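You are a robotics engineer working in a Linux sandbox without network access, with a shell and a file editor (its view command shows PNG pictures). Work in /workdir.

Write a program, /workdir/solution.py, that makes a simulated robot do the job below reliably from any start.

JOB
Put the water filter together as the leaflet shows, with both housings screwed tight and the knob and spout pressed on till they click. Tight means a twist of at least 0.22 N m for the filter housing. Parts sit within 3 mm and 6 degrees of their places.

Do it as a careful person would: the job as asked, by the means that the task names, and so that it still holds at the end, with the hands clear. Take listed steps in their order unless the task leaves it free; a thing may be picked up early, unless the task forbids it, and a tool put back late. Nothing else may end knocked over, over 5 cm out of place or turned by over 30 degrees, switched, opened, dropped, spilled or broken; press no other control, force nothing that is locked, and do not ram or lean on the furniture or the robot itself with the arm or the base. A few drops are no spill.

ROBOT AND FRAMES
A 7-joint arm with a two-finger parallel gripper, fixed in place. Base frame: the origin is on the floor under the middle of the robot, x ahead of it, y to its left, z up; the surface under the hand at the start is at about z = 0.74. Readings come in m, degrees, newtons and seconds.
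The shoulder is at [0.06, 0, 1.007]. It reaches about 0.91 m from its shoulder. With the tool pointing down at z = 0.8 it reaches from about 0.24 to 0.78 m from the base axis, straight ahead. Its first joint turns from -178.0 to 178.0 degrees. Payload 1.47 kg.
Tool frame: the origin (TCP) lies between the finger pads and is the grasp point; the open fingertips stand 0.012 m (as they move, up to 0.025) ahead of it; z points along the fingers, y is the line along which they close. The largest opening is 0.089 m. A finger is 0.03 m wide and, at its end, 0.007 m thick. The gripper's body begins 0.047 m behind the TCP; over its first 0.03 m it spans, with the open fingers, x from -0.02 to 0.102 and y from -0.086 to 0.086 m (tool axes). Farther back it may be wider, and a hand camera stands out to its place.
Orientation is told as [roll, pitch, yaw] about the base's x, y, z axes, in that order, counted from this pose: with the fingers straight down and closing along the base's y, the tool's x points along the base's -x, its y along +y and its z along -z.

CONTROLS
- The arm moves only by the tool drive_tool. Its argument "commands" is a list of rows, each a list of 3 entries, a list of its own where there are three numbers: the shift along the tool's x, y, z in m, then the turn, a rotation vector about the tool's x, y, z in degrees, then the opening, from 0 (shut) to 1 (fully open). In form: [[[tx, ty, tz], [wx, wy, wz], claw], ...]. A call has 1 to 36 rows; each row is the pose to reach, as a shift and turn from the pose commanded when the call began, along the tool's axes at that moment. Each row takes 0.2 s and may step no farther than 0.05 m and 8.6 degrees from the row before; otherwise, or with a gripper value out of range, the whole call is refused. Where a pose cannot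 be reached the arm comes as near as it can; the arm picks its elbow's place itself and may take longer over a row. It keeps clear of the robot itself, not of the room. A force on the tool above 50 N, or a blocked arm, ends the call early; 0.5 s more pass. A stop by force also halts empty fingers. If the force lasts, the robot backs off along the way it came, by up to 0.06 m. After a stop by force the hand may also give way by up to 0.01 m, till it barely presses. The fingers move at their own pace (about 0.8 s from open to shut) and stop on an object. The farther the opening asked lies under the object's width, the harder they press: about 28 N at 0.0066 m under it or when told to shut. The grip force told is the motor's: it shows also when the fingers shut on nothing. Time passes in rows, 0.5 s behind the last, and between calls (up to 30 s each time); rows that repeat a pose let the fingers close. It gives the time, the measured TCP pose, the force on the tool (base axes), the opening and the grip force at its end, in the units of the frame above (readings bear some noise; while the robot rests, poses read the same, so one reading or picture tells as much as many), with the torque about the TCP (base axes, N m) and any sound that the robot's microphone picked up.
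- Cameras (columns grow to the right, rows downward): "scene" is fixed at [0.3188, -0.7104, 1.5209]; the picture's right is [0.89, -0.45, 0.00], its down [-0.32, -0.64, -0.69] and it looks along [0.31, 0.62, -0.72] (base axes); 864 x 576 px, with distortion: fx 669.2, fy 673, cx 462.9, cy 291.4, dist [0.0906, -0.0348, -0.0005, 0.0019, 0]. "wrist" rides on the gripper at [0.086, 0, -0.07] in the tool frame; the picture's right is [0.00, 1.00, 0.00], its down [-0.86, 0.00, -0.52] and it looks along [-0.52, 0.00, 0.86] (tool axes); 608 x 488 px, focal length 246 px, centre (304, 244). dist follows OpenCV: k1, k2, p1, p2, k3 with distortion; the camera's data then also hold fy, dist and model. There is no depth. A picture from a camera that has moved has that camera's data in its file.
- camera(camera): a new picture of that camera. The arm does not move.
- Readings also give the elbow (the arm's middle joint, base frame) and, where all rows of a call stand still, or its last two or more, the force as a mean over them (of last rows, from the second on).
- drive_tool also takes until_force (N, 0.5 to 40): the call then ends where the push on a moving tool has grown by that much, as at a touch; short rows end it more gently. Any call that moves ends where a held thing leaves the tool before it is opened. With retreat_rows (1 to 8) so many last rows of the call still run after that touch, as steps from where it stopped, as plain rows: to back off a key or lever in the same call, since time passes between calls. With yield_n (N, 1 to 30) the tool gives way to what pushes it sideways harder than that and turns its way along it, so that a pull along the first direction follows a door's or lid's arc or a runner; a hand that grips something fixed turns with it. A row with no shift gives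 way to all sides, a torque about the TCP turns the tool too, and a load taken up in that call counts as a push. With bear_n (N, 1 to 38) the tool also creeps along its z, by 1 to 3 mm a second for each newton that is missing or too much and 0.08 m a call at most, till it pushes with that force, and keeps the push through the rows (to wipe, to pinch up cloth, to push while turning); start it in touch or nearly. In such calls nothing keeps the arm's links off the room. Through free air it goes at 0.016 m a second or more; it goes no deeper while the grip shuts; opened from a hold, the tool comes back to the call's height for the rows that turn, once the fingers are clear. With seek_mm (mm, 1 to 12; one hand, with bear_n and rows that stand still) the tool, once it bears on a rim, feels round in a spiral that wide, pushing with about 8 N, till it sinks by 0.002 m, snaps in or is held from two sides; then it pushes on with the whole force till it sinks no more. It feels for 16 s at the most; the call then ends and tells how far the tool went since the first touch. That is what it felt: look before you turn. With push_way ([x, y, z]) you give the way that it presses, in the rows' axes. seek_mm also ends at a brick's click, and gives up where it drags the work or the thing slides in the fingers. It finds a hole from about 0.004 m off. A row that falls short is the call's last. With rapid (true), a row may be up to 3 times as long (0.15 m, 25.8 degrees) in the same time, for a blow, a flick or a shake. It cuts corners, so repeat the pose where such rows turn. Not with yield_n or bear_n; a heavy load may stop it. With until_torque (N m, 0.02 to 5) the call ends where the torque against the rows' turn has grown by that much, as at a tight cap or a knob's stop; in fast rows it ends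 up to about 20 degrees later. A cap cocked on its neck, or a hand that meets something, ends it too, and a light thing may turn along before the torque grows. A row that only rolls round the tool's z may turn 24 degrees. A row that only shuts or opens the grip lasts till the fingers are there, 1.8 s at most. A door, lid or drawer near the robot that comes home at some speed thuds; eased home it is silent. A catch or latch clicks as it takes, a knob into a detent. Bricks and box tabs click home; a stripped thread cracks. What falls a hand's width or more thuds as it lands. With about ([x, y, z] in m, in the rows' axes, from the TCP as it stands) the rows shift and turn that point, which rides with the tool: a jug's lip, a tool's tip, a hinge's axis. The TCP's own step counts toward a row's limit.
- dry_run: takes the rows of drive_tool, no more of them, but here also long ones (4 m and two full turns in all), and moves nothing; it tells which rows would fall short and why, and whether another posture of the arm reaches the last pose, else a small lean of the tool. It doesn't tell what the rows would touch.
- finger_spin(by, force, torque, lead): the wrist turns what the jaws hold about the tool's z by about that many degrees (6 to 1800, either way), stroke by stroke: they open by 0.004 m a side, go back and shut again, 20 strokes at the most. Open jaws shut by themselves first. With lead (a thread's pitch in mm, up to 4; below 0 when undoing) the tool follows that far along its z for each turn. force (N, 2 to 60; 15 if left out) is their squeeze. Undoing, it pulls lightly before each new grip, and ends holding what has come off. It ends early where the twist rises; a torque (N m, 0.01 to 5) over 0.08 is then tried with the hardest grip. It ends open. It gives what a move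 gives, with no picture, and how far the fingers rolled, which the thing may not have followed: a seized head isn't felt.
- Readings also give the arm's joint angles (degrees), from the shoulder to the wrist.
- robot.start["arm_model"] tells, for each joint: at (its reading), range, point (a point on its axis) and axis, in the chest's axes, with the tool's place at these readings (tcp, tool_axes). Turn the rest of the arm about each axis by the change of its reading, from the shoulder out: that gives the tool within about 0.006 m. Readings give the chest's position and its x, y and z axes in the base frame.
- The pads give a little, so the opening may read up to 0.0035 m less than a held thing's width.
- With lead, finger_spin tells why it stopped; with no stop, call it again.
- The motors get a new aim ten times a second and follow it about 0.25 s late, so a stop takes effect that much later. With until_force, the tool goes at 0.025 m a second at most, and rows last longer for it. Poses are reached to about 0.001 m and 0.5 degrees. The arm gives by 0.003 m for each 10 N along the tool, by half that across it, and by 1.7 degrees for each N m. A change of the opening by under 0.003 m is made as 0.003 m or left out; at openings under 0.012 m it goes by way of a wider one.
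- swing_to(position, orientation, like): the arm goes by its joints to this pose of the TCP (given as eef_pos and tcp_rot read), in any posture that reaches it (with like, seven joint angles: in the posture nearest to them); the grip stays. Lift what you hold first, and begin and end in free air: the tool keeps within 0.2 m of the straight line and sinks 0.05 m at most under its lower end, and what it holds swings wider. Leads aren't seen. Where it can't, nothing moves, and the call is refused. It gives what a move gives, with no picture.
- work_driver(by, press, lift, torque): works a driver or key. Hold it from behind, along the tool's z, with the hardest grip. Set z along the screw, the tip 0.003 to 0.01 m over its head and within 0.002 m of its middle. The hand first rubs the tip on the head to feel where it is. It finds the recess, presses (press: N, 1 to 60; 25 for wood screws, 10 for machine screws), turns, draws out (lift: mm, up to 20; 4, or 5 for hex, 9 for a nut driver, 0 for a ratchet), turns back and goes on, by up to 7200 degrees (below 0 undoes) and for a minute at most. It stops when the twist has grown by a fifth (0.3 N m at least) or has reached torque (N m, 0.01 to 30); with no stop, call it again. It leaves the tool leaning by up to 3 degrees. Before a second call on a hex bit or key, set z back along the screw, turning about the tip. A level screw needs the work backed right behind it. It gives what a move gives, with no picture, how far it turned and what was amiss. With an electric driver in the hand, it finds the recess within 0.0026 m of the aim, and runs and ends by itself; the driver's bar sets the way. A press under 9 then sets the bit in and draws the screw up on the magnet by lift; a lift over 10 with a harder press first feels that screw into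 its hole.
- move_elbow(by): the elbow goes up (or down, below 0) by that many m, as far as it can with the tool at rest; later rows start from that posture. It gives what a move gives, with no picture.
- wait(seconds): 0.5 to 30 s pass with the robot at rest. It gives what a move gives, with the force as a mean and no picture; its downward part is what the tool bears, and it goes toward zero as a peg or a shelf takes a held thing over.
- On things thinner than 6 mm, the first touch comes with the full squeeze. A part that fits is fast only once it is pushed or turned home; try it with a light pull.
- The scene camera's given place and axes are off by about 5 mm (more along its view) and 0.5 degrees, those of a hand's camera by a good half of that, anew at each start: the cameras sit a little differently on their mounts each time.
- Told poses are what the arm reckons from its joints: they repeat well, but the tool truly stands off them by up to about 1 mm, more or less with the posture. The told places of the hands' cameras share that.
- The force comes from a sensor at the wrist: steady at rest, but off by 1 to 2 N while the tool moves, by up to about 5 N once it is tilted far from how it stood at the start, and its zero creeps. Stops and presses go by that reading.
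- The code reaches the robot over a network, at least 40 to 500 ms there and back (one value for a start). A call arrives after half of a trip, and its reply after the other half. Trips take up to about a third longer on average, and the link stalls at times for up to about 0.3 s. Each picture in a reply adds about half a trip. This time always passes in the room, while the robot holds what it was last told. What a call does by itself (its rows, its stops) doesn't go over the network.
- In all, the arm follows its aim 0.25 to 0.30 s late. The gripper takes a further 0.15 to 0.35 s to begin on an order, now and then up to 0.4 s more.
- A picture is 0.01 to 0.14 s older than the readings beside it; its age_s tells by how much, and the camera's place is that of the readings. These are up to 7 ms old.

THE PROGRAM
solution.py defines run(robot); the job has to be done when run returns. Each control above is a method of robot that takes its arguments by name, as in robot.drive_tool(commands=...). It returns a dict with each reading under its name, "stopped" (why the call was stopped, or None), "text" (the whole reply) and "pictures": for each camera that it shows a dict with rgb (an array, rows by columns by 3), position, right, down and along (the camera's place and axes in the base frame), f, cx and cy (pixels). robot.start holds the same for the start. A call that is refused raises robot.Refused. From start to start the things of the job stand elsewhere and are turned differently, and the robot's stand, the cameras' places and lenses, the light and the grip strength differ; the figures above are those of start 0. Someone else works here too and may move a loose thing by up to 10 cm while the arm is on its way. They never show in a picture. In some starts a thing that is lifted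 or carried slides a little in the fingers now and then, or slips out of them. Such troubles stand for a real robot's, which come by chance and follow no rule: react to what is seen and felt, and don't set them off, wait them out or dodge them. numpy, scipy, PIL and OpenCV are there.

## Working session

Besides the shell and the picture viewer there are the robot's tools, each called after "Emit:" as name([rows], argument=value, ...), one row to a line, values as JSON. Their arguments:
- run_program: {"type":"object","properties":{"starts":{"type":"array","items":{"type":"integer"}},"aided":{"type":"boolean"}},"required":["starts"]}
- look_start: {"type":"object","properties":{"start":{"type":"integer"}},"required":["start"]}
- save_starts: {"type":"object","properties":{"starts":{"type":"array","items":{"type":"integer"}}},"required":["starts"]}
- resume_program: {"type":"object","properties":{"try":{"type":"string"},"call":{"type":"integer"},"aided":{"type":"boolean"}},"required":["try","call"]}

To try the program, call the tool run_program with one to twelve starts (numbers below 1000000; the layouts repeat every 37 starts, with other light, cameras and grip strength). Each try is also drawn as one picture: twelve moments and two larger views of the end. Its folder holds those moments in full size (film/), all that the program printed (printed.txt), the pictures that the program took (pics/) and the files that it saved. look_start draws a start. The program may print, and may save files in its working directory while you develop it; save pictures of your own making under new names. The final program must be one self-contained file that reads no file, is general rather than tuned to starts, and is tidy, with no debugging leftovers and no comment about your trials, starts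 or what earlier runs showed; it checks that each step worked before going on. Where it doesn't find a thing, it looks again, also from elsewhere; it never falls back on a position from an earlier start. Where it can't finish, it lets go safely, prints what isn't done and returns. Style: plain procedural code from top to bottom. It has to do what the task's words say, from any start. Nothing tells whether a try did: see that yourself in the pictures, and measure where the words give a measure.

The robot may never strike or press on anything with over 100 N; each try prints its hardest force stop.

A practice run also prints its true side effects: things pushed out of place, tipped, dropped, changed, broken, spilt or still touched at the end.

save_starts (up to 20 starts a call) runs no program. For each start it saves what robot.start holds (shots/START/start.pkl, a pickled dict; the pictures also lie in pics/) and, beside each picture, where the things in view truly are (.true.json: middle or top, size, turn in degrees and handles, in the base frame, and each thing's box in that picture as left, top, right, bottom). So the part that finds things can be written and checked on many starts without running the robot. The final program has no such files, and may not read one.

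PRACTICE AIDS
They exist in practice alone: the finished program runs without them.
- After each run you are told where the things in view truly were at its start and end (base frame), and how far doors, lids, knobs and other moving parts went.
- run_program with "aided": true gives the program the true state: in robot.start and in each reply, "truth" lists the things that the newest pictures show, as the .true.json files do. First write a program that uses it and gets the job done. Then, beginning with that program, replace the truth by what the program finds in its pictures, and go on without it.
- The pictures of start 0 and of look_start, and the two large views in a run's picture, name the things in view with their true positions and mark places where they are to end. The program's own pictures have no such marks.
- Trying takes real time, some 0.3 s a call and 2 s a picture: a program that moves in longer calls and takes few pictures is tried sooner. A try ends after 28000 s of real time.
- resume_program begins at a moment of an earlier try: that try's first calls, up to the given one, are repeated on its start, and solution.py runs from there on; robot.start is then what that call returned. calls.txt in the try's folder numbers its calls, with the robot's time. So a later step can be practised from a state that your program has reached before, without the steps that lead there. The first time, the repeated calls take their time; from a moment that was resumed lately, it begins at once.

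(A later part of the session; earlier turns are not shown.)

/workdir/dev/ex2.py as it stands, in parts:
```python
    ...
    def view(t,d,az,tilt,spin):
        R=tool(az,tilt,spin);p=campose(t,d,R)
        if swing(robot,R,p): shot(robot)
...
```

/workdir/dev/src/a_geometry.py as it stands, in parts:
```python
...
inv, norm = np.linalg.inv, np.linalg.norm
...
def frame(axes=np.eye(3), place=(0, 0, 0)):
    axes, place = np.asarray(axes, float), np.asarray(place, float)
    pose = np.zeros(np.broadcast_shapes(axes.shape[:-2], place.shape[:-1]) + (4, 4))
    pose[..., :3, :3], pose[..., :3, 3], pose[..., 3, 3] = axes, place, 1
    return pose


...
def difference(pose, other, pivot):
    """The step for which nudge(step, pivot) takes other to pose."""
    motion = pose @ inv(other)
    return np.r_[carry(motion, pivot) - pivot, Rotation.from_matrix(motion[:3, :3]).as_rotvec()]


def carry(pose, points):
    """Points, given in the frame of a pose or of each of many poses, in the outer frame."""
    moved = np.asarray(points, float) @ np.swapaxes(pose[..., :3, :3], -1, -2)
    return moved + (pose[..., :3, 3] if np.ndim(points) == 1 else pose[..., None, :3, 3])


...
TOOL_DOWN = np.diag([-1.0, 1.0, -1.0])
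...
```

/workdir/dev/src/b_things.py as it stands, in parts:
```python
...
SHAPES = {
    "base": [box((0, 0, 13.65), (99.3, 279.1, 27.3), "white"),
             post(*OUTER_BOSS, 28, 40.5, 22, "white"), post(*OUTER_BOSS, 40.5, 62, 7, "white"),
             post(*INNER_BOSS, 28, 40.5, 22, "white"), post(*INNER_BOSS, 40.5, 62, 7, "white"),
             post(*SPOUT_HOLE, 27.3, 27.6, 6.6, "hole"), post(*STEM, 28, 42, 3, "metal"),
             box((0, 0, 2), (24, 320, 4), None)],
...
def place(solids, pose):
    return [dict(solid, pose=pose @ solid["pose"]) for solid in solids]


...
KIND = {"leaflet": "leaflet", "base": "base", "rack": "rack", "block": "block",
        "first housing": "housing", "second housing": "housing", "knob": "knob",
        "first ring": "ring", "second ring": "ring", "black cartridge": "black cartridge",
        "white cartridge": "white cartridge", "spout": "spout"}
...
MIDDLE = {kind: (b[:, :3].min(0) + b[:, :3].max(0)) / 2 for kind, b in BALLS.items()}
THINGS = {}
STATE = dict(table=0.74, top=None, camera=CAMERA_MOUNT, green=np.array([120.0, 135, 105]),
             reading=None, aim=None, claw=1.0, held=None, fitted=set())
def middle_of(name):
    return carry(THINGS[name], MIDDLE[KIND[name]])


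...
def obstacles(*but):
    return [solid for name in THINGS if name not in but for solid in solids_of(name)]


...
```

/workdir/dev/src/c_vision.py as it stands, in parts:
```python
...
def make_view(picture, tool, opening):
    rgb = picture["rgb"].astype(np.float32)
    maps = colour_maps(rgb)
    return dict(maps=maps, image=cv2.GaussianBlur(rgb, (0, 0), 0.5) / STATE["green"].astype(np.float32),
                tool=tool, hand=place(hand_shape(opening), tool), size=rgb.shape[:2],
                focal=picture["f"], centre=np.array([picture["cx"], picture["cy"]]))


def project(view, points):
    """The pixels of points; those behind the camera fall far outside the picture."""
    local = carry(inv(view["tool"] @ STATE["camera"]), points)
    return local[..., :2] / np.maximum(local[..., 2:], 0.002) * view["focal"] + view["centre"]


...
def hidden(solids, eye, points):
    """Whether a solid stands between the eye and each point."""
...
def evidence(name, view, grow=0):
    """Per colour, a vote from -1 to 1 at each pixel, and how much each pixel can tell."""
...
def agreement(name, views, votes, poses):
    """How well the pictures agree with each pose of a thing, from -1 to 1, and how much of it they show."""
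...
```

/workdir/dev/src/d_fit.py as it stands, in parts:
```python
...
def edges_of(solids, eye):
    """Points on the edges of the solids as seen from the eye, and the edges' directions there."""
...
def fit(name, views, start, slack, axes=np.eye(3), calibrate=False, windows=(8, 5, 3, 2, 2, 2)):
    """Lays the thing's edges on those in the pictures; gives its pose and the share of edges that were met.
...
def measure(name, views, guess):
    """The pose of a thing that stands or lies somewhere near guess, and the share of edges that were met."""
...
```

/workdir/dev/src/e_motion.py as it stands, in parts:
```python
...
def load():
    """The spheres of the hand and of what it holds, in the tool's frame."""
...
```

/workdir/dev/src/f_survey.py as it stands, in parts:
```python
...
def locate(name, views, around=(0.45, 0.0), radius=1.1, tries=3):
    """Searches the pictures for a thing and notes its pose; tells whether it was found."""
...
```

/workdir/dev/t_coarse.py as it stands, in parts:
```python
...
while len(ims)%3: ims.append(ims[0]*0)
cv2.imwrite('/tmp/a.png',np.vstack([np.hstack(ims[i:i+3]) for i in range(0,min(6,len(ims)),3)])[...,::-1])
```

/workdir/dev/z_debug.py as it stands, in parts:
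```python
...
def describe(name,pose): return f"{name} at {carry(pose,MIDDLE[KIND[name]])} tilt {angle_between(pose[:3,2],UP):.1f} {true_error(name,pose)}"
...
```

```bash
cd /workdir; cat > dev/lib.py <<'E'
import sys,glob
exec(''.join(open(f).read() for f in sorted(glob.glob('/workdir/dev/src/[a-y]_*.py')))+open('/workdir/dev/z_debug.py').read())
def tool_of(r): return frame(Rotation.from_euler('xyz',r['tcp_rot'],degrees=True).as_matrix()@TOOL_DOWN,r['eef_pos'])
def load_log(run):
    L=pickle.load(open(sorted(glob.glob(f'/workdir/runs/{run}*/log.pkl'),key=len)[0] if '_' not in run else f'/workdir/runs/{run}/log.pkl','rb'))
    for l in L: l['pic']['rgb']=cv2.imdecode(l['pic']['rgb'],1)
    return L
def view_of(l): return dict(make_view(l['pic'],tool_of(l['r']),max(0,l['r']['width'])),rgb=l['pic']['rgb'])
def restore(l):
    THINGS.clear();THINGS.update({k:v.copy() for k,v in l['things'].items()});STATE.update(l['state']);STATE['reading']=l['r'];DBG['truth']=l['truth']
def overlay(view,name,pose,size=300,half=None):
    cam=view['tool']@STATE['camera'];so=place(SHAPES[KIND[name]],pose);P,_=edges_of(so,cam[:3,3]);P=P[~hidden(so+view['hand']+obstacles(name),cam[:3,3],P)]
    uv=project(view,P) if len(P) else project(view,pose[None,:3,3]);c=(uv.min(0)+uv.max(0))/2;h=half or min(240,max(np.ptp(uv,axis=0).max()/2+10,25));s=size/2/h
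    a=cv2.warpAffine(view['rgb'],np.array([[s,0,size/2-s*c[0]],[0,s,size/2-s*c[1]]]),(size,size),flags=cv2.INTER_CUBIC)
    for u in (uv-c)*s+size/2: cv2.circle(a,tuple(np.rint(u*16).clip(-1e6,1e6).astype(int).tolist()),14,(255,0,255),-1,cv2.LINE_AA,4)
    return a
def sheet(ims,cols=6,f='/tmp/a.png'):
    ims=list(ims)
    while len(ims)%cols and len(ims)>cols: ims.append(ims[0]*0)
    cv2.imwrite(f,np.vstack([np.hstack(ims[i:i+cols]) for i in range(0,len(ims),cols)])[...,::-1])
E
cat > dev/t_close.py <<'E'
exec(open('/workdir/dev/lib.py').read())
ims=[]
for run in sys.argv[2:]:
    L=load_log(run);restore(L[-1]);print(run)
    for n in list(KIND)[2:]:
        ls=[l for l in L if l.get('for')==n]
        if not ls or sys.argv[1] not in n and sys.argv[1]!='-': continue
        V=[view_of(l) for l in ls];DBG['truth']=sum([l['truth'] for l in ls],[]);t0=time.time()
        ok=locate(n,V,middle_of(n),0.15);T=THINGS[n];t1=time.time()-t0
        F,met=fit(n,V,T,(6,6,4,6,6,10));sc=agreement(n,V,[evidence(n,v) for v in V],T)[0]
        pairs=[measure(n,V[:i]+V[i+1:],T)[0] for i in range(len(V))]
        print(f'  {ok} {t1:.1f}s met {met:.2f} sc {sc:.2f}',describe(n,T),'free',np.round(difference(F,T,middle_of(n))*[1e3,1e3,1e3,57,57,57],1),'pairs',np.round([1e3*norm(carry(p,MIDDLE[KIND[n]])-middle_of(n)) for p in pairs],1))
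        ims+=[overlay(v,n,T) for v in V[:2]]
sheet(ims[:24])
E
python3 dev/t_close.py - 016_start0 016_start5 016_start18 016_start21
```

```text
016_start0
  True 0.6s met 0.66 sc 0.79 rack at [ 0.5897 -0.3921  0.7448] tilt 0.0  free [ 0.   4.2 -0.1 -0.5 -0.8 -0.1] pairs [0.2 4.2 0.1]
  True 0.3s met 0.90 sc 0.86 block at [ 0.7295 -0.3298  0.7518] tilt 0.0  free [ 0.1 -0.  -0.4  0.5 -0.   0.1] pairs [0.  0.  0.1]
  True 1.5s met 0.61 sc 0.60 first housing at [0.5349 0.1742 0.7677] tilt 90.0 err [ 3.9 -1.8 -0.3] true tilt 90 yaw -22.0 free [ 0.2  0.  -0.3 -0.2 -0.4 -0. ] pairs [0.2 0.2 0.2]
  True 1.5s met 0.58 sc 0.53 second housing at [0.7657 0.1134 0.7678] tilt 90.0 err [ 1.7  3.4 -0.2] true tilt 90 yaw 89.0 free [ 0.   0.1 -0.2  0.5 -0.2 -0. ] pairs [0.1 0.  0.2]
  True 0.3s met 0.66 sc 0.87 knob at [ 0.7361 -0.2076  0.7508] tilt 0.0 err [ 0.1  0.4 -0.2] true tilt 0 yaw 24.0 free [-0.  -0.  -1.7  1.1  2.8 -0. ] pairs [0.2 0.1 0.1]
  True 0.3s met 0.82 sc 0.91 first ring at [ 0.59   -0.3448  0.7539] tilt 0.0 err [ 0.   0.2 -0.1] true tilt 0 yaw -90.0 free [-0.  -0.   0.3  0.3 -0.1 -0. ] pairs [0.1 0.1 0. ]
  True 0.2s met 0.87 sc 0.91 second ring at [ 0.59   -0.4348  0.7539] tilt 0.0 err [-0.   0.2 -0.1] true tilt 0 yaw -90.0 free [-0.  -0.   0.1  0.1 -0.1  0. ] pairs [0.1 0.1 0. ]
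  True 0.5s met 0.89 sc 0.87 black cartridge at [ 0.8024 -0.0445  0.7873] tilt 0.0 err [-0.6  0.5  0.3] true tilt 0 yaw 32.0 free [ 0.   0.  -0.1  0.  -0.1 -0. ] pairs [0.1 0.1 0.1]
  True 0.6s met 0.87 sc 0.79 white cartridge at [ 0.5151 -0.0172  0.7874] tilt 0.0 err [ 0.1 -0.2  0.4] true tilt 0 yaw 167.0 free [ 0.  -0.   0.1  0.  -0.   0. ] pairs [0.1 0.  0.1]
  True 1.1s met 0.65 sc 0.63 spout at [ 0.7715 -0.0824  0.7498] tilt 93.4 err [ 0.2 -0.4 -1. ] true tilt 94 yaw -67.0 free [ 0.  -0.  -0.2  0.1  0.7  0.1] pairs [1.4 0.8 0.2]
016_start5
  True 0.6s met 0.67 sc 0.78 rack at [ 0.54   -0.2424  0.745 ] tilt 0.0  free [ 0.  -0.  -0.6 -0.   0.3 -0. ] pairs [0.2 0.5 0.3]
  True 0.2s met 0.92 sc 0.90 block at [ 0.6798 -0.1804  0.7521] tilt 0.0  free [ 0.1 -0.1 -0.4  0.1 -0.5  0.1] pairs [0.1 0.1 0.1]
  True 1.5s met 0.59 sc 0.64 first housing at [0.6529 0.3287 0.7681] tilt 90.0 err [-3.1 -0.3  0.1] true tilt 90 yaw 179.0 free [-0.1  0.1 -0.   0.   0.6 -0.1] pairs [0.3 0.2 0.2]
  True 1.6s met 0.56 sc 0.64 second housing at [ 0.712  -0.0045  0.7681] tilt 90.0 err [-2.  -3.5  0.1] true tilt 90 yaw -105.0 free [-0.1  0.   0.  -0.4  0.2 -0.1] pairs [0.3 0.2 0.2]
  True 0.3s met 0.56 sc 0.87 knob at [ 0.7946 -0.1462  0.7482] tilt 0.7 err [-0.4 -0.2 -2.8] true tilt 0 yaw 158.0 free [-0.1  0.   0.1  0.2  0.  -0.2] pairs [0.2 0.1 0.3]
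  True 0.2s met 0.84 sc 0.91 first ring at [ 0.5401 -0.2853  0.7542] tilt 0.0 err [ 0.1 -0.3  0.2] true tilt 0 yaw -90.0 free [-0.   0.  -0.2  0.2  0.1 -0. ] pairs [0.2 0.1 0.1]
  True 0.2s met 0.84 sc 0.91 second ring at [ 0.5394 -0.2008  0.7542] tilt 0.0 err [0.4 0.2 0.2] true tilt 0 yaw -90.0 free [ 0.   0.   0.3  0.2 -0.3 -0. ] pairs [0.1 0.1 0.1]
  True 0.7s met 0.83 sc 0.91 black cartridge at [0.5173 0.0889 0.7876] tilt 0.0 err [ 0.3 -0.1  0.6] true tilt 0 yaw -128.0 free [ 0.2 -0.1 -0.3  0.  -0.5 -0. ] pairs [0.2 0.2 0.1]
  True 0.5s met 0.77 sc 0.67 white cartridge at [0.6306 0.4404 0.7877] tilt 0.0 err [ 0.6 -0.6  0.7] true tilt 0 yaw -48.0 free [ 0.   0.1  0.   0.2 -0.1  0. ] pairs [0.3 0.2 0.2]
  True 1.0s met 0.54 sc 0.50 spout at [ 0.4737 -0.0973  0.7515] tilt 93.6 err [ 0.7 -0.5  0.5] true tilt 94 yaw -93.0 free [-0.2  0.1 -1.1  0.3 -0.  -0.1] pairs [1.  0.4 0.2]
016_start18
  True 0.6s met 0.70 sc 0.77 rack at [0.5399 0.0592 0.7456] tilt 0.0  free [-0.1 -0.8 -0.7  0.3  1.4 -0.1] pairs [1.2 1.  0.2]
  True 0.2s met 0.92 sc 0.86 block at [0.6793 0.1209 0.7526] tilt 0.0  free [ 0.1 -0.1 -0.6  0.2 -0.2  0.1] pairs [0.1 0.2 0.2]
  True 1.4s met 0.61 sc 0.53 first housing at [0.7596 0.4654 0.7686] tilt 90.0 err [-2.4  4.4  0.6] true tilt 90 yaw 118.0 free [ 0.  -0.1  0.2 -0.  -0.   0. ] pairs [0.1 0.2 0.2]
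  True 1.7s met 0.62 sc 0.61 second housing at [0.5035 0.3726 0.7686] tilt 90.0 err [-0.5 -3.4  0.6] true tilt 90 yaw -137.0 free [-0.  -0.1 -0.2 -0.3 -0.  -0. ] pairs [0.2 0.4 0.3]
  True 0.3s met 0.60 sc 0.84 knob at [0.6594 0.2162 0.7491] tilt 0.9 err [-0.6  1.2 -1.9] true tilt 0 yaw 75.0 free [-0.  -0.  -0.  -0.7 -0.5 -0. ] pairs [0.4 0.5 2.5]
  True 0.2s met 0.83 sc 0.91 first ring at [0.5398 0.0157 0.7546] tilt 0.0 err [-0.2  0.7  0.6] true tilt 0 yaw -90.0 free [-0.   0.  -0.3  0.2 -0.1 -0. ] pairs [0.1 0.1 0.2]
  True 0.2s met 0.83 sc 0.86 second ring at [0.5399 0.1054 0.7547] tilt 0.0 err [-0.1  0.4  0.7] true tilt 0 yaw -90.0 free [-0.   0.  -0.   0.3 -0.  -0. ] pairs [0.1 0.1 0. ]
  True 0.6s met 0.81 sc 0.85 black cartridge at [0.4122 0.5554 0.7882] tilt 0.0 err [-0.8  0.4  1.2] true tilt 0 yaw -154.0 free [ 0.   0.1 -0.3  0.2 -0.1  0. ] pairs [0.1 0.3 0.3]
  True 0.6s met 0.84 sc 0.80 white cartridge at [0.6714 0.4907 0.7881] tilt 0.0 err [-0.6 -0.3  1.1] true tilt 0 yaw -56.0 free [ 0.   0.1 -0.3  0.  -0.1  0. ] pairs [0.2 0.1 0.2]
  True 0.9s met 0.64 sc 0.54 spout at [0.5268 0.1993 0.7521] tilt 92.1 err [ 2.2 -0.4 -8.8] true tilt 93 yaw -177.0 free [-0.   0.  -0.   0.1 -0.  -0. ] pairs [0.9 0.4 0.3]
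016_start21
  True 0.6s met 0.75 sc 0.74 rack at [ 0.5414 -0.4418  0.7453] tilt 0.0  free [ 0.  -0.1  0.   0.3 -0.1  0. ] pairs [0.2 0.6 0.2]
  True 0.2s met 0.89 sc 0.84 block at [ 0.6809 -0.3789  0.7523] tilt 0.0  free [ 0.1 -0.  -0.  -0.1 -0.4 -0. ] pairs [0.3 0.1 0.2]
  True 1.6s met 0.60 sc 0.56 first housing at [0.5874 0.2369 0.7682] tilt 90.0 err [-0.6  4.9  0.2] true tilt 90 yaw 103.0 free [0.1 0.  0.2 0.4 0.1 0. ] pairs [0.3 0.5 0.2]
  True 1.6s met 0.55 sc 0.65 second housing at [0.7152 0.1086 0.7682] tilt 90.0 err [-0.8 -2.4  0.2] true tilt 90 yaw -142.0 free [-0.2 -0.   0.4 -0.7  0.1 -0.2] pairs [0.3 0.1 0.3]
  True 0.3s met 0.55 sc 0.90 knob at [ 0.4487 -0.3599  0.7489] tilt 1.5 err [ 1.7  1.1 -2.1] true tilt 0 yaw 9.0 free [-0.  -0.1  0.   0.2  0.5 -0. ] pairs [0.2 0.2 0.2]
  True 0.2s met 0.84 sc 0.91 first ring at [ 0.5403 -0.3863  0.7543] tilt 0.0 err [1.3 0.7 0.3] true tilt 0 yaw -88.0 free [ 0.  -0.   0.2  0.  -0.3  0. ] pairs [0.  0.2 0.1]
  True 0.2s met 0.82 sc 0.91 second ring at [ 0.4966 -0.4943  0.7557] tilt 13.4 err [0.6 0.7 0.7] true tilt 167 yaw -69.0 free [-0.  0.  0. -0. -0.  0.] pairs [0.1 0.2 0.1]
  True 0.6s met 0.86 sc 0.84 black cartridge at [ 0.7053 -0.0569  0.7878] tilt 0.0 err [0.3 1.1 0.8] true tilt 0 yaw 94.0 free [ 0.  -0.   0.1 -0.  -0.2  0. ] pairs [0.3 0.4 0.2]
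  True 0.5s met 0.77 sc 0.75 white cartridge at [ 0.5211 -0.171   0.7878] tilt 0.0 err [1.1 1.  0.8] true tilt 0 yaw 178.0 free [ 0.1  0.  -0.2  0.  -0.2 -0. ] pairs [0.4 0.4 0.4]
  True 0.7s met 0.26 sc 0.51 spout at [ 0.5654 -0.1151  0.774 ] tilt 103.8 err [103.7 417.1  23.1] true tilt 93 yaw 103.0 free [ 0.5  0.4 -2.  -4.4 -1.7  0.2] pairs [2.2 1.9 3.6]
```

View /tmp/a.png

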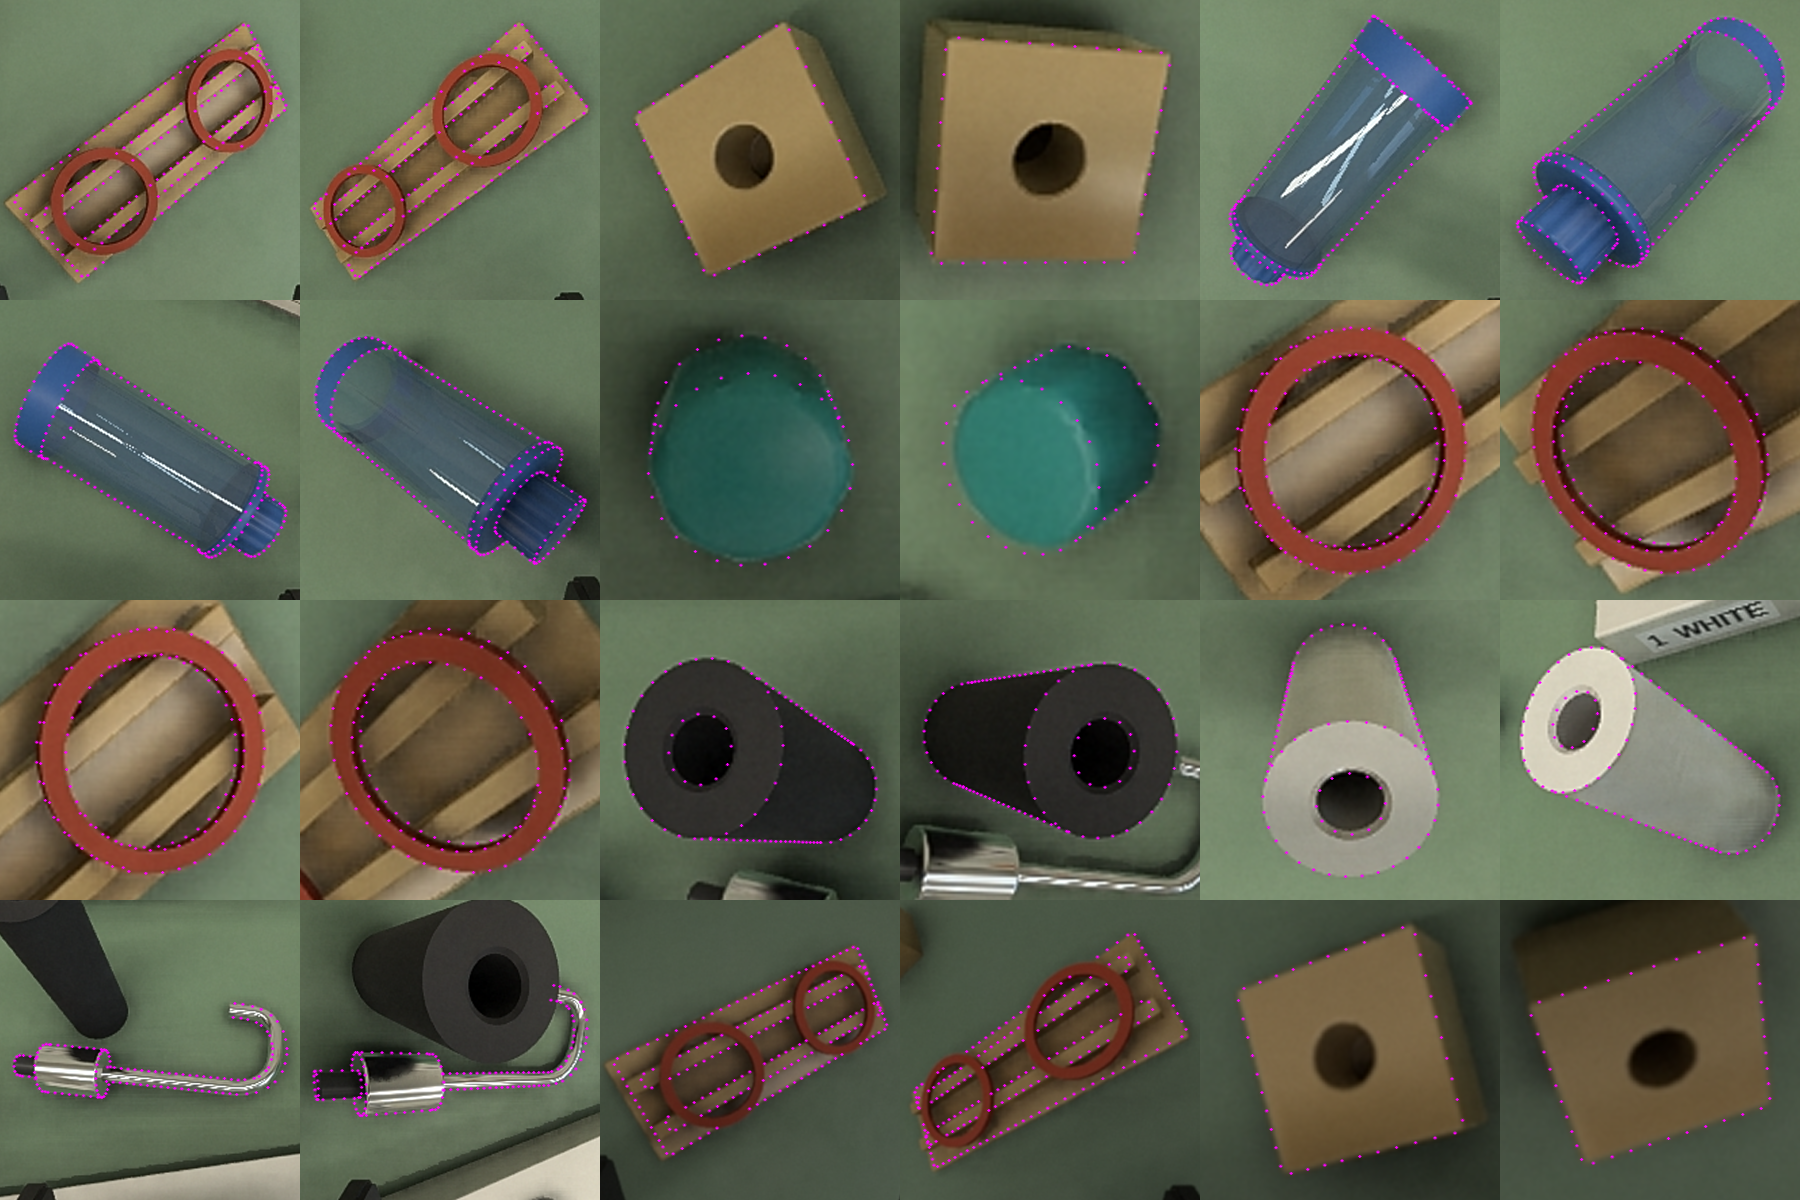

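```bash
cd /workdir; ls; ls dev dev/src; wc dev/src/*; cat dev/src/a_geometry.py dev/src/b_things.py
```

```text
dev
pics
runs
shots
solution.py
start0
dev:
base0.py
ex1.py
ex2.py
ex3.py
ex4.py
ex5.py
ex6.py
kin.py
lib.py
meas.py
mont.py
show.py
src
t_close.py
t_coarse.py
z_debug.py

dev/src:
a_geometry.py
b_things.py
c_vision.py
d_fit.py
e_motion.py
f_survey.py
  160   896  6476 dev/src/a_geometry.py
  166  1095  8092 dev/src/b_things.py
  213  1430 11351 dev/src/c_vision.py
  129   986  7376 dev/src/d_fit.py
  210  1182  9544 dev/src/e_motion.py
   41   265  1950 dev/src/f_survey.py
  919  5854 44789 total
"""Assembles the water filter: rings, cartridges, housings, knob and spout, in the leaflet's order.

Every thing is found with the wrist camera, every move is checked against a model of the table,
and every step is confirmed by a picture, a force or a sound before the next one begins.
Lengths are in metres and poses are 4 x 4 matrices in the base frame, unless said otherwise.
"""
import warnings

import cv2
import numpy as np
from scipy.ndimage import map_coordinates
from scipy.spatial.transform import Rotation

warnings.filterwarnings("ignore", message="Gimbal lock")
inv, norm = np.linalg.inv, np.linalg.norm
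X, Y, Z = 0, 1, 2
MM = 0.001
UP = np.array([0.0, 0.0, 1.0])
RANDOM = np.random.default_rng(0)


# ---------------------------------------------------------------- poses

def rotation(axis, angle):
    """Rotation matrices about a coordinate axis; the angles are in radians."""
    angle = np.asarray(angle, float)
    i, j = (axis + 1) % 3, (axis + 2) % 3
    matrix = np.zeros(angle.shape + (3, 3))
    matrix[..., axis, axis] = 1
    matrix[..., i, i] = matrix[..., j, j] = np.cos(angle)
    matrix[..., j, i] = np.sin(angle)
    matrix[..., i, j] = -matrix[..., j, i]
    return matrix


def frame(axes=np.eye(3), place=(0, 0, 0)):
    axes, place = np.asarray(axes, float), np.asarray(place, float)
    pose = np.zeros(np.broadcast_shapes(axes.shape[:-2], place.shape[:-1]) + (4, 4))
    pose[..., :3, :3], pose[..., :3, 3], pose[..., 3, 3] = axes, place, 1
    return pose


def shift(x=0.0, y=0.0, z=0.0):
    return frame(place=np.stack(np.broadcast_arrays(x, y, z), -1))


def turn(axis, degrees):
    return frame(rotation(axis, np.radians(degrees)))


def nudge(step, pivot):
    """The motion that shifts by step[:3] and turns by the rotation vector step[3:] about pivot."""
    step = np.asarray(step, float)
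    axes = Rotation.from_rotvec(step[..., 3:]).as_matrix()
    return frame(axes, pivot + step[..., :3] - axes @ pivot)


def difference(pose, other, pivot):
    """The step for which nudge(step, pivot) takes other to pose."""
    motion = pose @ inv(other)
    return np.r_[carry(motion, pivot) - pivot, Rotation.from_matrix(motion[:3, :3]).as_rotvec()]


def carry(pose, points):
    """Points, given in the frame of a pose or of each of many poses, in the outer frame."""
    moved = np.asarray(points, float) @ np.swapaxes(pose[..., :3, :3], -1, -2)
    return moved + (pose[..., :3, 3] if np.ndim(points) == 1 else pose[..., None, :3, 3])


def unit(vector):
    return vector / (norm(vector, axis=-1, keepdims=True) + 1e-12)


def angle_between(a, b):
    return np.degrees(np.arccos(np.clip(np.sum(unit(a) * unit(b), -1), -1, 1)))


def heading(vector):
    return np.degrees(np.arctan2(vector[..., 1], vector[..., 0]))


def wrap(degrees):
    return (degrees + 180) % 360 - 180


def along(direction, place=(0, 0, 0)):
    """A pose whose z lies along direction and whose x is level."""
    z = unit(np.asarray(direction, float))
    x = unit(np.cross(UP, z)) if abs(z[2]) < 0.9999 else np.array([1.0, 0, 0])
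    return frame(np.c_[x, np.cross(z, x), z], place)


# ---------------------------------------------------------------- the arm

SHOULDER = np.array([0.06, 0.0, 1.007])
UPPER_ARM = np.array([0.0525, 0.0, 0.293])
FOREARM = np.array([-0.0775, 0.0, 0.3425])
WRIST_TO_TOOL = np.array([-0.076, 0.0, 0.2468])
JOINT_RANGE = np.radians([[-175, 175], [-116, 118], [-175, 175], [-3, 181], [-175, 175], [-95, 178], [-175, 175]])
STRETCH = 0.647
JOINT_STIFFNESS = np.array([1500, 1500, 1000, 1000, 1000, 800, 800.0])
TOOL_DOWN = np.diag([-1.0, 1.0, -1.0])


def arm_chain(joints):
    """The elbow, the wrist and the tool pose for joint angles in radians."""
    q = np.moveaxis(joints, -1, 0)
    axes = rotation(Z, q[0]) @ rotation(Y, q[1]) @ rotation(Z, q[2])
    elbow = SHOULDER + axes @ UPPER_ARM
    axes = axes @ rotation(Y, q[3])
    wrist = elbow + axes @ FOREARM
    axes = axes @ rotation(Z, q[4]) @ rotation(Y, q[5])
    return elbow, wrist, frame(axes @ rotation(Z, q[6] + np.pi), wrist + axes @ WRIST_TO_TOOL)


def spare_reach(tool):
    """How much farther the arm could stretch with the tool at these poses."""
    out = tool[..., :3, 3] - WRIST_TO_TOOL[2] * tool[..., :3, 2] - SHOULDER
    lengthwise = np.sum(out * tool[..., :3, 2], -1)
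    across = np.sqrt(np.maximum(np.sum(out * out, -1) - lengthwise ** 2, 0))
    return STRETCH - np.hypot(lengthwise, across + WRIST_TO_TOOL[0])


def postures(tool):
    """All joint angles that reach a tool pose, for every second degree of the last joint."""
    q7 = np.radians(np.arange(-168, 169, 2.0))
    hand = tool[:3, :3] @ rotation(Z, -q7 - np.pi)
    wrist = tool[:3, 3] - hand @ WRIST_TO_TOOL - SHOULDER
    reach, a, b = norm(wrist, axis=-1), norm(UPPER_ARM), norm(FOREARM)
    q4 = np.arccos(np.clip((reach ** 2 - a * a - b * b) / (2 * a * b), -1, 1))
    q4 += np.arctan2(UPPER_ARM[0], UPPER_ARM[2]) - np.arctan2(FOREARM[0], FOREARM[2])
    in_forearm = rotation(Y, -q4) @ UPPER_ARM + FOREARM
    in_hand = np.einsum("nji,nj->ni", hand, wrist)
    sine = -in_hand[:, 1] / in_forearm[:, 0]
    possible = (reach < STRETCH) & (np.abs(sine) < 1)
    first = np.arcsin(np.clip(sine, -1, 1))
    found = []
    for q5 in (first, np.pi - first):
        q6 = np.arctan2(in_forearm[:, 0] * np.cos(q5), in_forearm[:, 2]) - np.arctan2(in_hand[:, 0], in_hand[:, 2])
        upper = hand @ rotation(Y, -q6) @ rotation(Z, -q5) @ rotation(Y, -q4)
        q1, q3 = np.arctan2(upper[:, 1, 2], upper[:, 0, 2]), np.arctan2(upper[:, 2, 1], -upper[:, 2, 0])
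        q2 = np.arccos(np.clip(upper[:, 2, 2], -1, 1))
        for shoulder in ((q1, q2, q3), (q1 + np.pi, -q2, q3 + np.pi)):
            q = (np.stack(shoulder + (q4, q5, q6, q7), -1) + np.pi) % (2 * np.pi) - np.pi
            inside = ((q > JOINT_RANGE[:, 0] + 0.1) & (q < JOINT_RANGE[:, 1] - 0.1)).all(1)
            found.append(q[possible & inside & (np.abs(q[:, 2]) < 1.6)])
    return np.concatenate(found)


def compliance(joints):
    """How far the tool gives way (shift, turn) under a force and a torque at the TCP."""
    tool = arm_chain(joints)[2]
    moved = arm_chain(joints + 1e-6 * np.eye(7))[2]
    jacobian = np.array([difference(pose, tool, tool[:3, 3]) for pose in moved]).T / 1e-6
    give = jacobian @ np.diag(1 / JOINT_STIFFNESS) @ jacobian.T
    give[:3, :3] += tool[:3, :3] @ np.diag([0.15 * MM, 0.15 * MM, 0.3 * MM]) @ tool[:3, :3].T
    give[3:, 3:] += 0.02 * np.eye(3)
    return give


# ---------------------------------------------------------------- shapes (given in mm)

def box(middle, size, colour, tip=np.eye(4)):
    return dict(pose=shift(*np.multiply(middle, MM)) @ tip, half=np.multiply(size, MM / 2), bore=None, colour=colour)


def rod(start, end, radius, colour, bore=0.0):
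    start, end = np.multiply(start, MM), np.multiply(end, MM)
    half = np.array([radius * MM, radius * MM, norm(end - start) / 2])
    return dict(pose=along(end - start, (start + end) / 2), half=half, bore=bore * MM, colour=colour)


def post(x, y, low, high, radius, colour, bore=0.0):
    return rod((x, y, low), (x, y, high), radius, colour, bore)


OUTER_BOSS, INNER_BOSS, SPOUT_HOLE, STEM = (0, 92), (0, 4), (18, -66), (-18, -110)
BASE_TOP = 28
HOOK = [(0, 0, 50), (0, 0, 131), (3, 0, 142), (11, 0, 150), (22, 0, 153),
        (30, 0, 153), (41, 0, 150), (49, 0, 142), (52, 0, 131), (52, 0, 121)]
SHAPES = {
    "base": [box((0, 0, 13.65), (99.3, 279.1, 27.3), "white"),
             post(*OUTER_BOSS, 28, 40.5, 22, "white"), post(*OUTER_BOSS, 40.5, 62, 7, "white"),
             post(*INNER_BOSS, 28, 40.5, 22, "white"), post(*INNER_BOSS, 40.5, 62, 7, "white"),
             post(*SPOUT_HOLE, 27.3, 27.6, 6.6, "hole"), post(*STEM, 28, 42, 3, "metal"),
             box((0, 0, 2), (24, 320, 4), None)],
    "leaflet": [box((75, 0, 129), (297, 420, 3), "paper", turn(Y, -60)), box((95, 0, 2), (185, 420, 4), None)],
    "rack": [box((0, 0, 2), (58, 165, 4), "wood"),
             box((12.5, 0, 8), (8, 150, 8), "wood"), box((-12.5, 0, 8), (8, 150, 8), "wood")],
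    "block": [box((0, 0, 12), (40, 40, 24), "wood")],
    "ring": [post(0, 0, 0, 4, 28, "red", bore=22.35)],
    "white cartridge": [post(0, 0, 0, 95, 19, "white", bore=7.5)],
    "black cartridge": [post(0, 0, 0, 95, 19, "black", bore=7.5)],
    "housing": [post(0, 0, 0, 14, 28, "deep blue", bore=22.5), post(0, 0, 14, 110, 27, "blue", bore=22.5),
                post(0, 0, 110, 114, 28, "deep blue"), post(0, 0, 114, 134, 16.2, "deep blue")],
    "knob": [post(0, 0, 0, 22, 15, "teal")],
    "spout": [post(0, 0, 0, 16, 6, "black"), post(0, 0, 16, 50, 14, "metal")]
             + [rod(a, b, 4.2, "metal") for a, b in zip(HOOK, HOOK[1:])],
}
CAMERA_MOUNT = frame(np.c_[[0, 1, 0], [-0.8557, 0, -0.5174], [-0.5174, 0, 0.8557]], (0.086, 0, -0.07))
FULL_OPENING = 0.0889
BACK_OF_HAND = [box((0, 0, -113), (72, 100, 74), None), box((-45, 0, -95), (26, 34, 36), None),
                box((93, 0, -80), (32, 28, 32), None), rod((37, 0, -118), (88, 0, -85), 8, None),
                post(0, 0, -200, -150, 42, None), box((0, 0, -170), (36, 130, 36), None)]


def fingertip(opening):
    """How far the fingertips stand ahead of the TCP."""
    return 0.012 + 0.055 * (np.sqrt(1 - ((opening / 2 - 0.009) / 0.055) ** 2) - 0.7644)


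def hand_shape(opening):
    inner, tip = opening / MM / 2, fingertip(opening) / MM
    solids = [box((0, 0, -62), (50, 96, 30), None)]
    for side in (1, -1):
        solids += [box((0, side * (inner + 3.5), tip - 20), (30, 7, 40), None),
                   box((0, side * (inner + 9.5), tip - 24), (16, 6.5, 34), None),
                   box((0, side * (inner + 11), tip - 47), (27, 19, 15), None),
                   rod((0, side * (inner + 14), tip - 50), (0, side * (inner + 33), tip - 80), 9, None),
                   rod((0, side * (inner + 9), tip - 50), (0, side * 20, -62), 11, None)]
    return solids


def place(solids, pose):
    return [dict(solid, pose=pose @ solid["pose"]) for solid in solids]


def balls(solids, grain, spacing):
    """Spheres that line the solids from within, as rows of x, y, z and radius."""
    rows = []
    for solid in solids:
        half, bore = solid["half"], solid["bore"]
        radius = min(half.min(), grain, (half[0] - bore) / 2 if bore else 1)
        pitch = max(2 * radius, spacing)
        steps = [np.linspace(radius - h, h - radius, int(np.ceil(2 * (h - radius) / pitch - 1e-6)) + 1) for h in half]
        if bore is None:
            points = np.stack(np.meshgrid(*steps), -1).reshape(-1, 3)
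        else:
            count = max(int(np.ceil(2 * np.pi * (half[0] - radius) / pitch)), 1)
            circle = rotation(Z, np.arange(count) * 2 * np.pi / count) @ [half[0] - radius, 0, 0]
            points = (circle[:, None] + steps[2][:, None] * UP).reshape(-1, 3)
        rows.append(np.c_[carry(solid["pose"], points), np.full(len(points), radius)])
    return np.vstack(rows)


def hand_balls(opening):
    corners = [(x, side * (opening / 2 + y), fingertip(opening), 0)
               for x in (-0.015, 0.015) for y in (0, 0.007) for side in (1, -1)]
    return np.vstack([balls(hand_shape(opening) + BACK_OF_HAND, 0.018, 0.011), corners])


def distance(solids, points, limit=0.06):
    """The signed distance from each point to the nearest solid, at most limit."""
    flat = np.asarray(points, np.float32).reshape(-1, 3)
    nearest = np.full(len(flat), limit, np.float32)
    x, y, z = np.ascontiguousarray(flat.T)
    for solid in solids:
        axes, middle, half = solid["pose"][:3, :3], solid["pose"][:3, 3], solid["half"]
        low, high = middle - np.abs(axes) @ half - limit, middle + np.abs(axes) @ half + limit
        near = np.flatnonzero((z < high[2]) & (x > low[0]) & (x < high[0]) & (y > low[1]) & (y < high[1]))
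        if len(near):
            a, b, c = np.abs(axes.T @ (flat[near] - middle).T)
            if solid["bore"] is None:
                gaps = np.array([a - half[0], b - half[1], c - half[2]])
            else:
                radial = np.hypot(a, b)
                gaps = np.array([np.maximum(radial - half[0], (solid["bore"] or -1) - radial), c - half[2]])
            signed = norm(np.maximum(gaps, 0), axis=0) + np.minimum(gaps.max(0), 0)
            nearest[near] = np.minimum(nearest[near], signed)
    return nearest.reshape(np.shape(points)[:-1])


# ---------------------------------------------------------------- what is known of the table

KIND = {"leaflet": "leaflet", "base": "base", "rack": "rack", "block": "block",
        "first housing": "housing", "second housing": "housing", "knob": "knob",
        "first ring": "ring", "second ring": "ring", "black cartridge": "black cartridge",
        "white cartridge": "white cartridge", "spout": "spout"}
BALLS = {kind: balls([s for s in solids if s["colour"]], 0.015, 0.009) for kind, solids in SHAPES.items()}
MIDDLE = {kind: (b[:, :3].min(0) + b[:, :3].max(0)) / 2 for kind, b in BALLS.items()}
THINGS = {}
STATE = dict(table=0.74, top=None, camera=CAMERA_MOUNT, green=np.array([120.0, 135, 105]),
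             reading=None, aim=None, claw=1.0, held=None, fitted=set())


def middle_of(name):
    return carry(THINGS[name], MIDDLE[KIND[name]])


def solids_of(name):
    return place(SHAPES[KIND[name]], THINGS[name])


def obstacles(*but):
    return [solid for name in THINGS if name not in but for solid in solids_of(name)]


def clearance(spheres, poses, solids, limit=0.03):
    """The least gap between the spheres, carried to each pose, and the solids or the table."""
    points = carry(poses, spheres[:, :3])
    gaps = np.minimum(distance(solids, points, limit + spheres[:, 3].max()), points[..., 2] - STATE["table"])
    return np.minimum((gaps - spheres[:, 3]).min(-1), limit)


def on_table(points):
    """How far inside the table's edge the points lie."""
    edges = unit(np.roll(STATE["top"], -1, 0) - STATE["top"])
    offsets = points[..., None, :2] - STATE["top"]
    return (edges[:, 0] * offsets[..., 1] - edges[:, 1] * offsets[..., 0]).min(-1)


def rest_poses(kind):
    """The ways a thing can rest on a level top, with its middle over the origin."""
    tips = [np.eye(4)]
    if kind in ("white cartridge", "black cartridge", "housing", "knob"):
        tips.append(turn(X, 90))
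    if kind == "spout":
        tips = [turn(X, 93.6), turn(X, 93.6) @ turn(Z, 180)]
    poses = []
    for tip in tips:
        points = carry(tip, BALLS[kind][:, :3])
        x, y, _ = carry(tip, MIDDLE[kind])
        poses.append(shift(-x, -y, -(points[:, 2] - BALLS[kind][:, 3]).min()) @ tip)
    return poses
```

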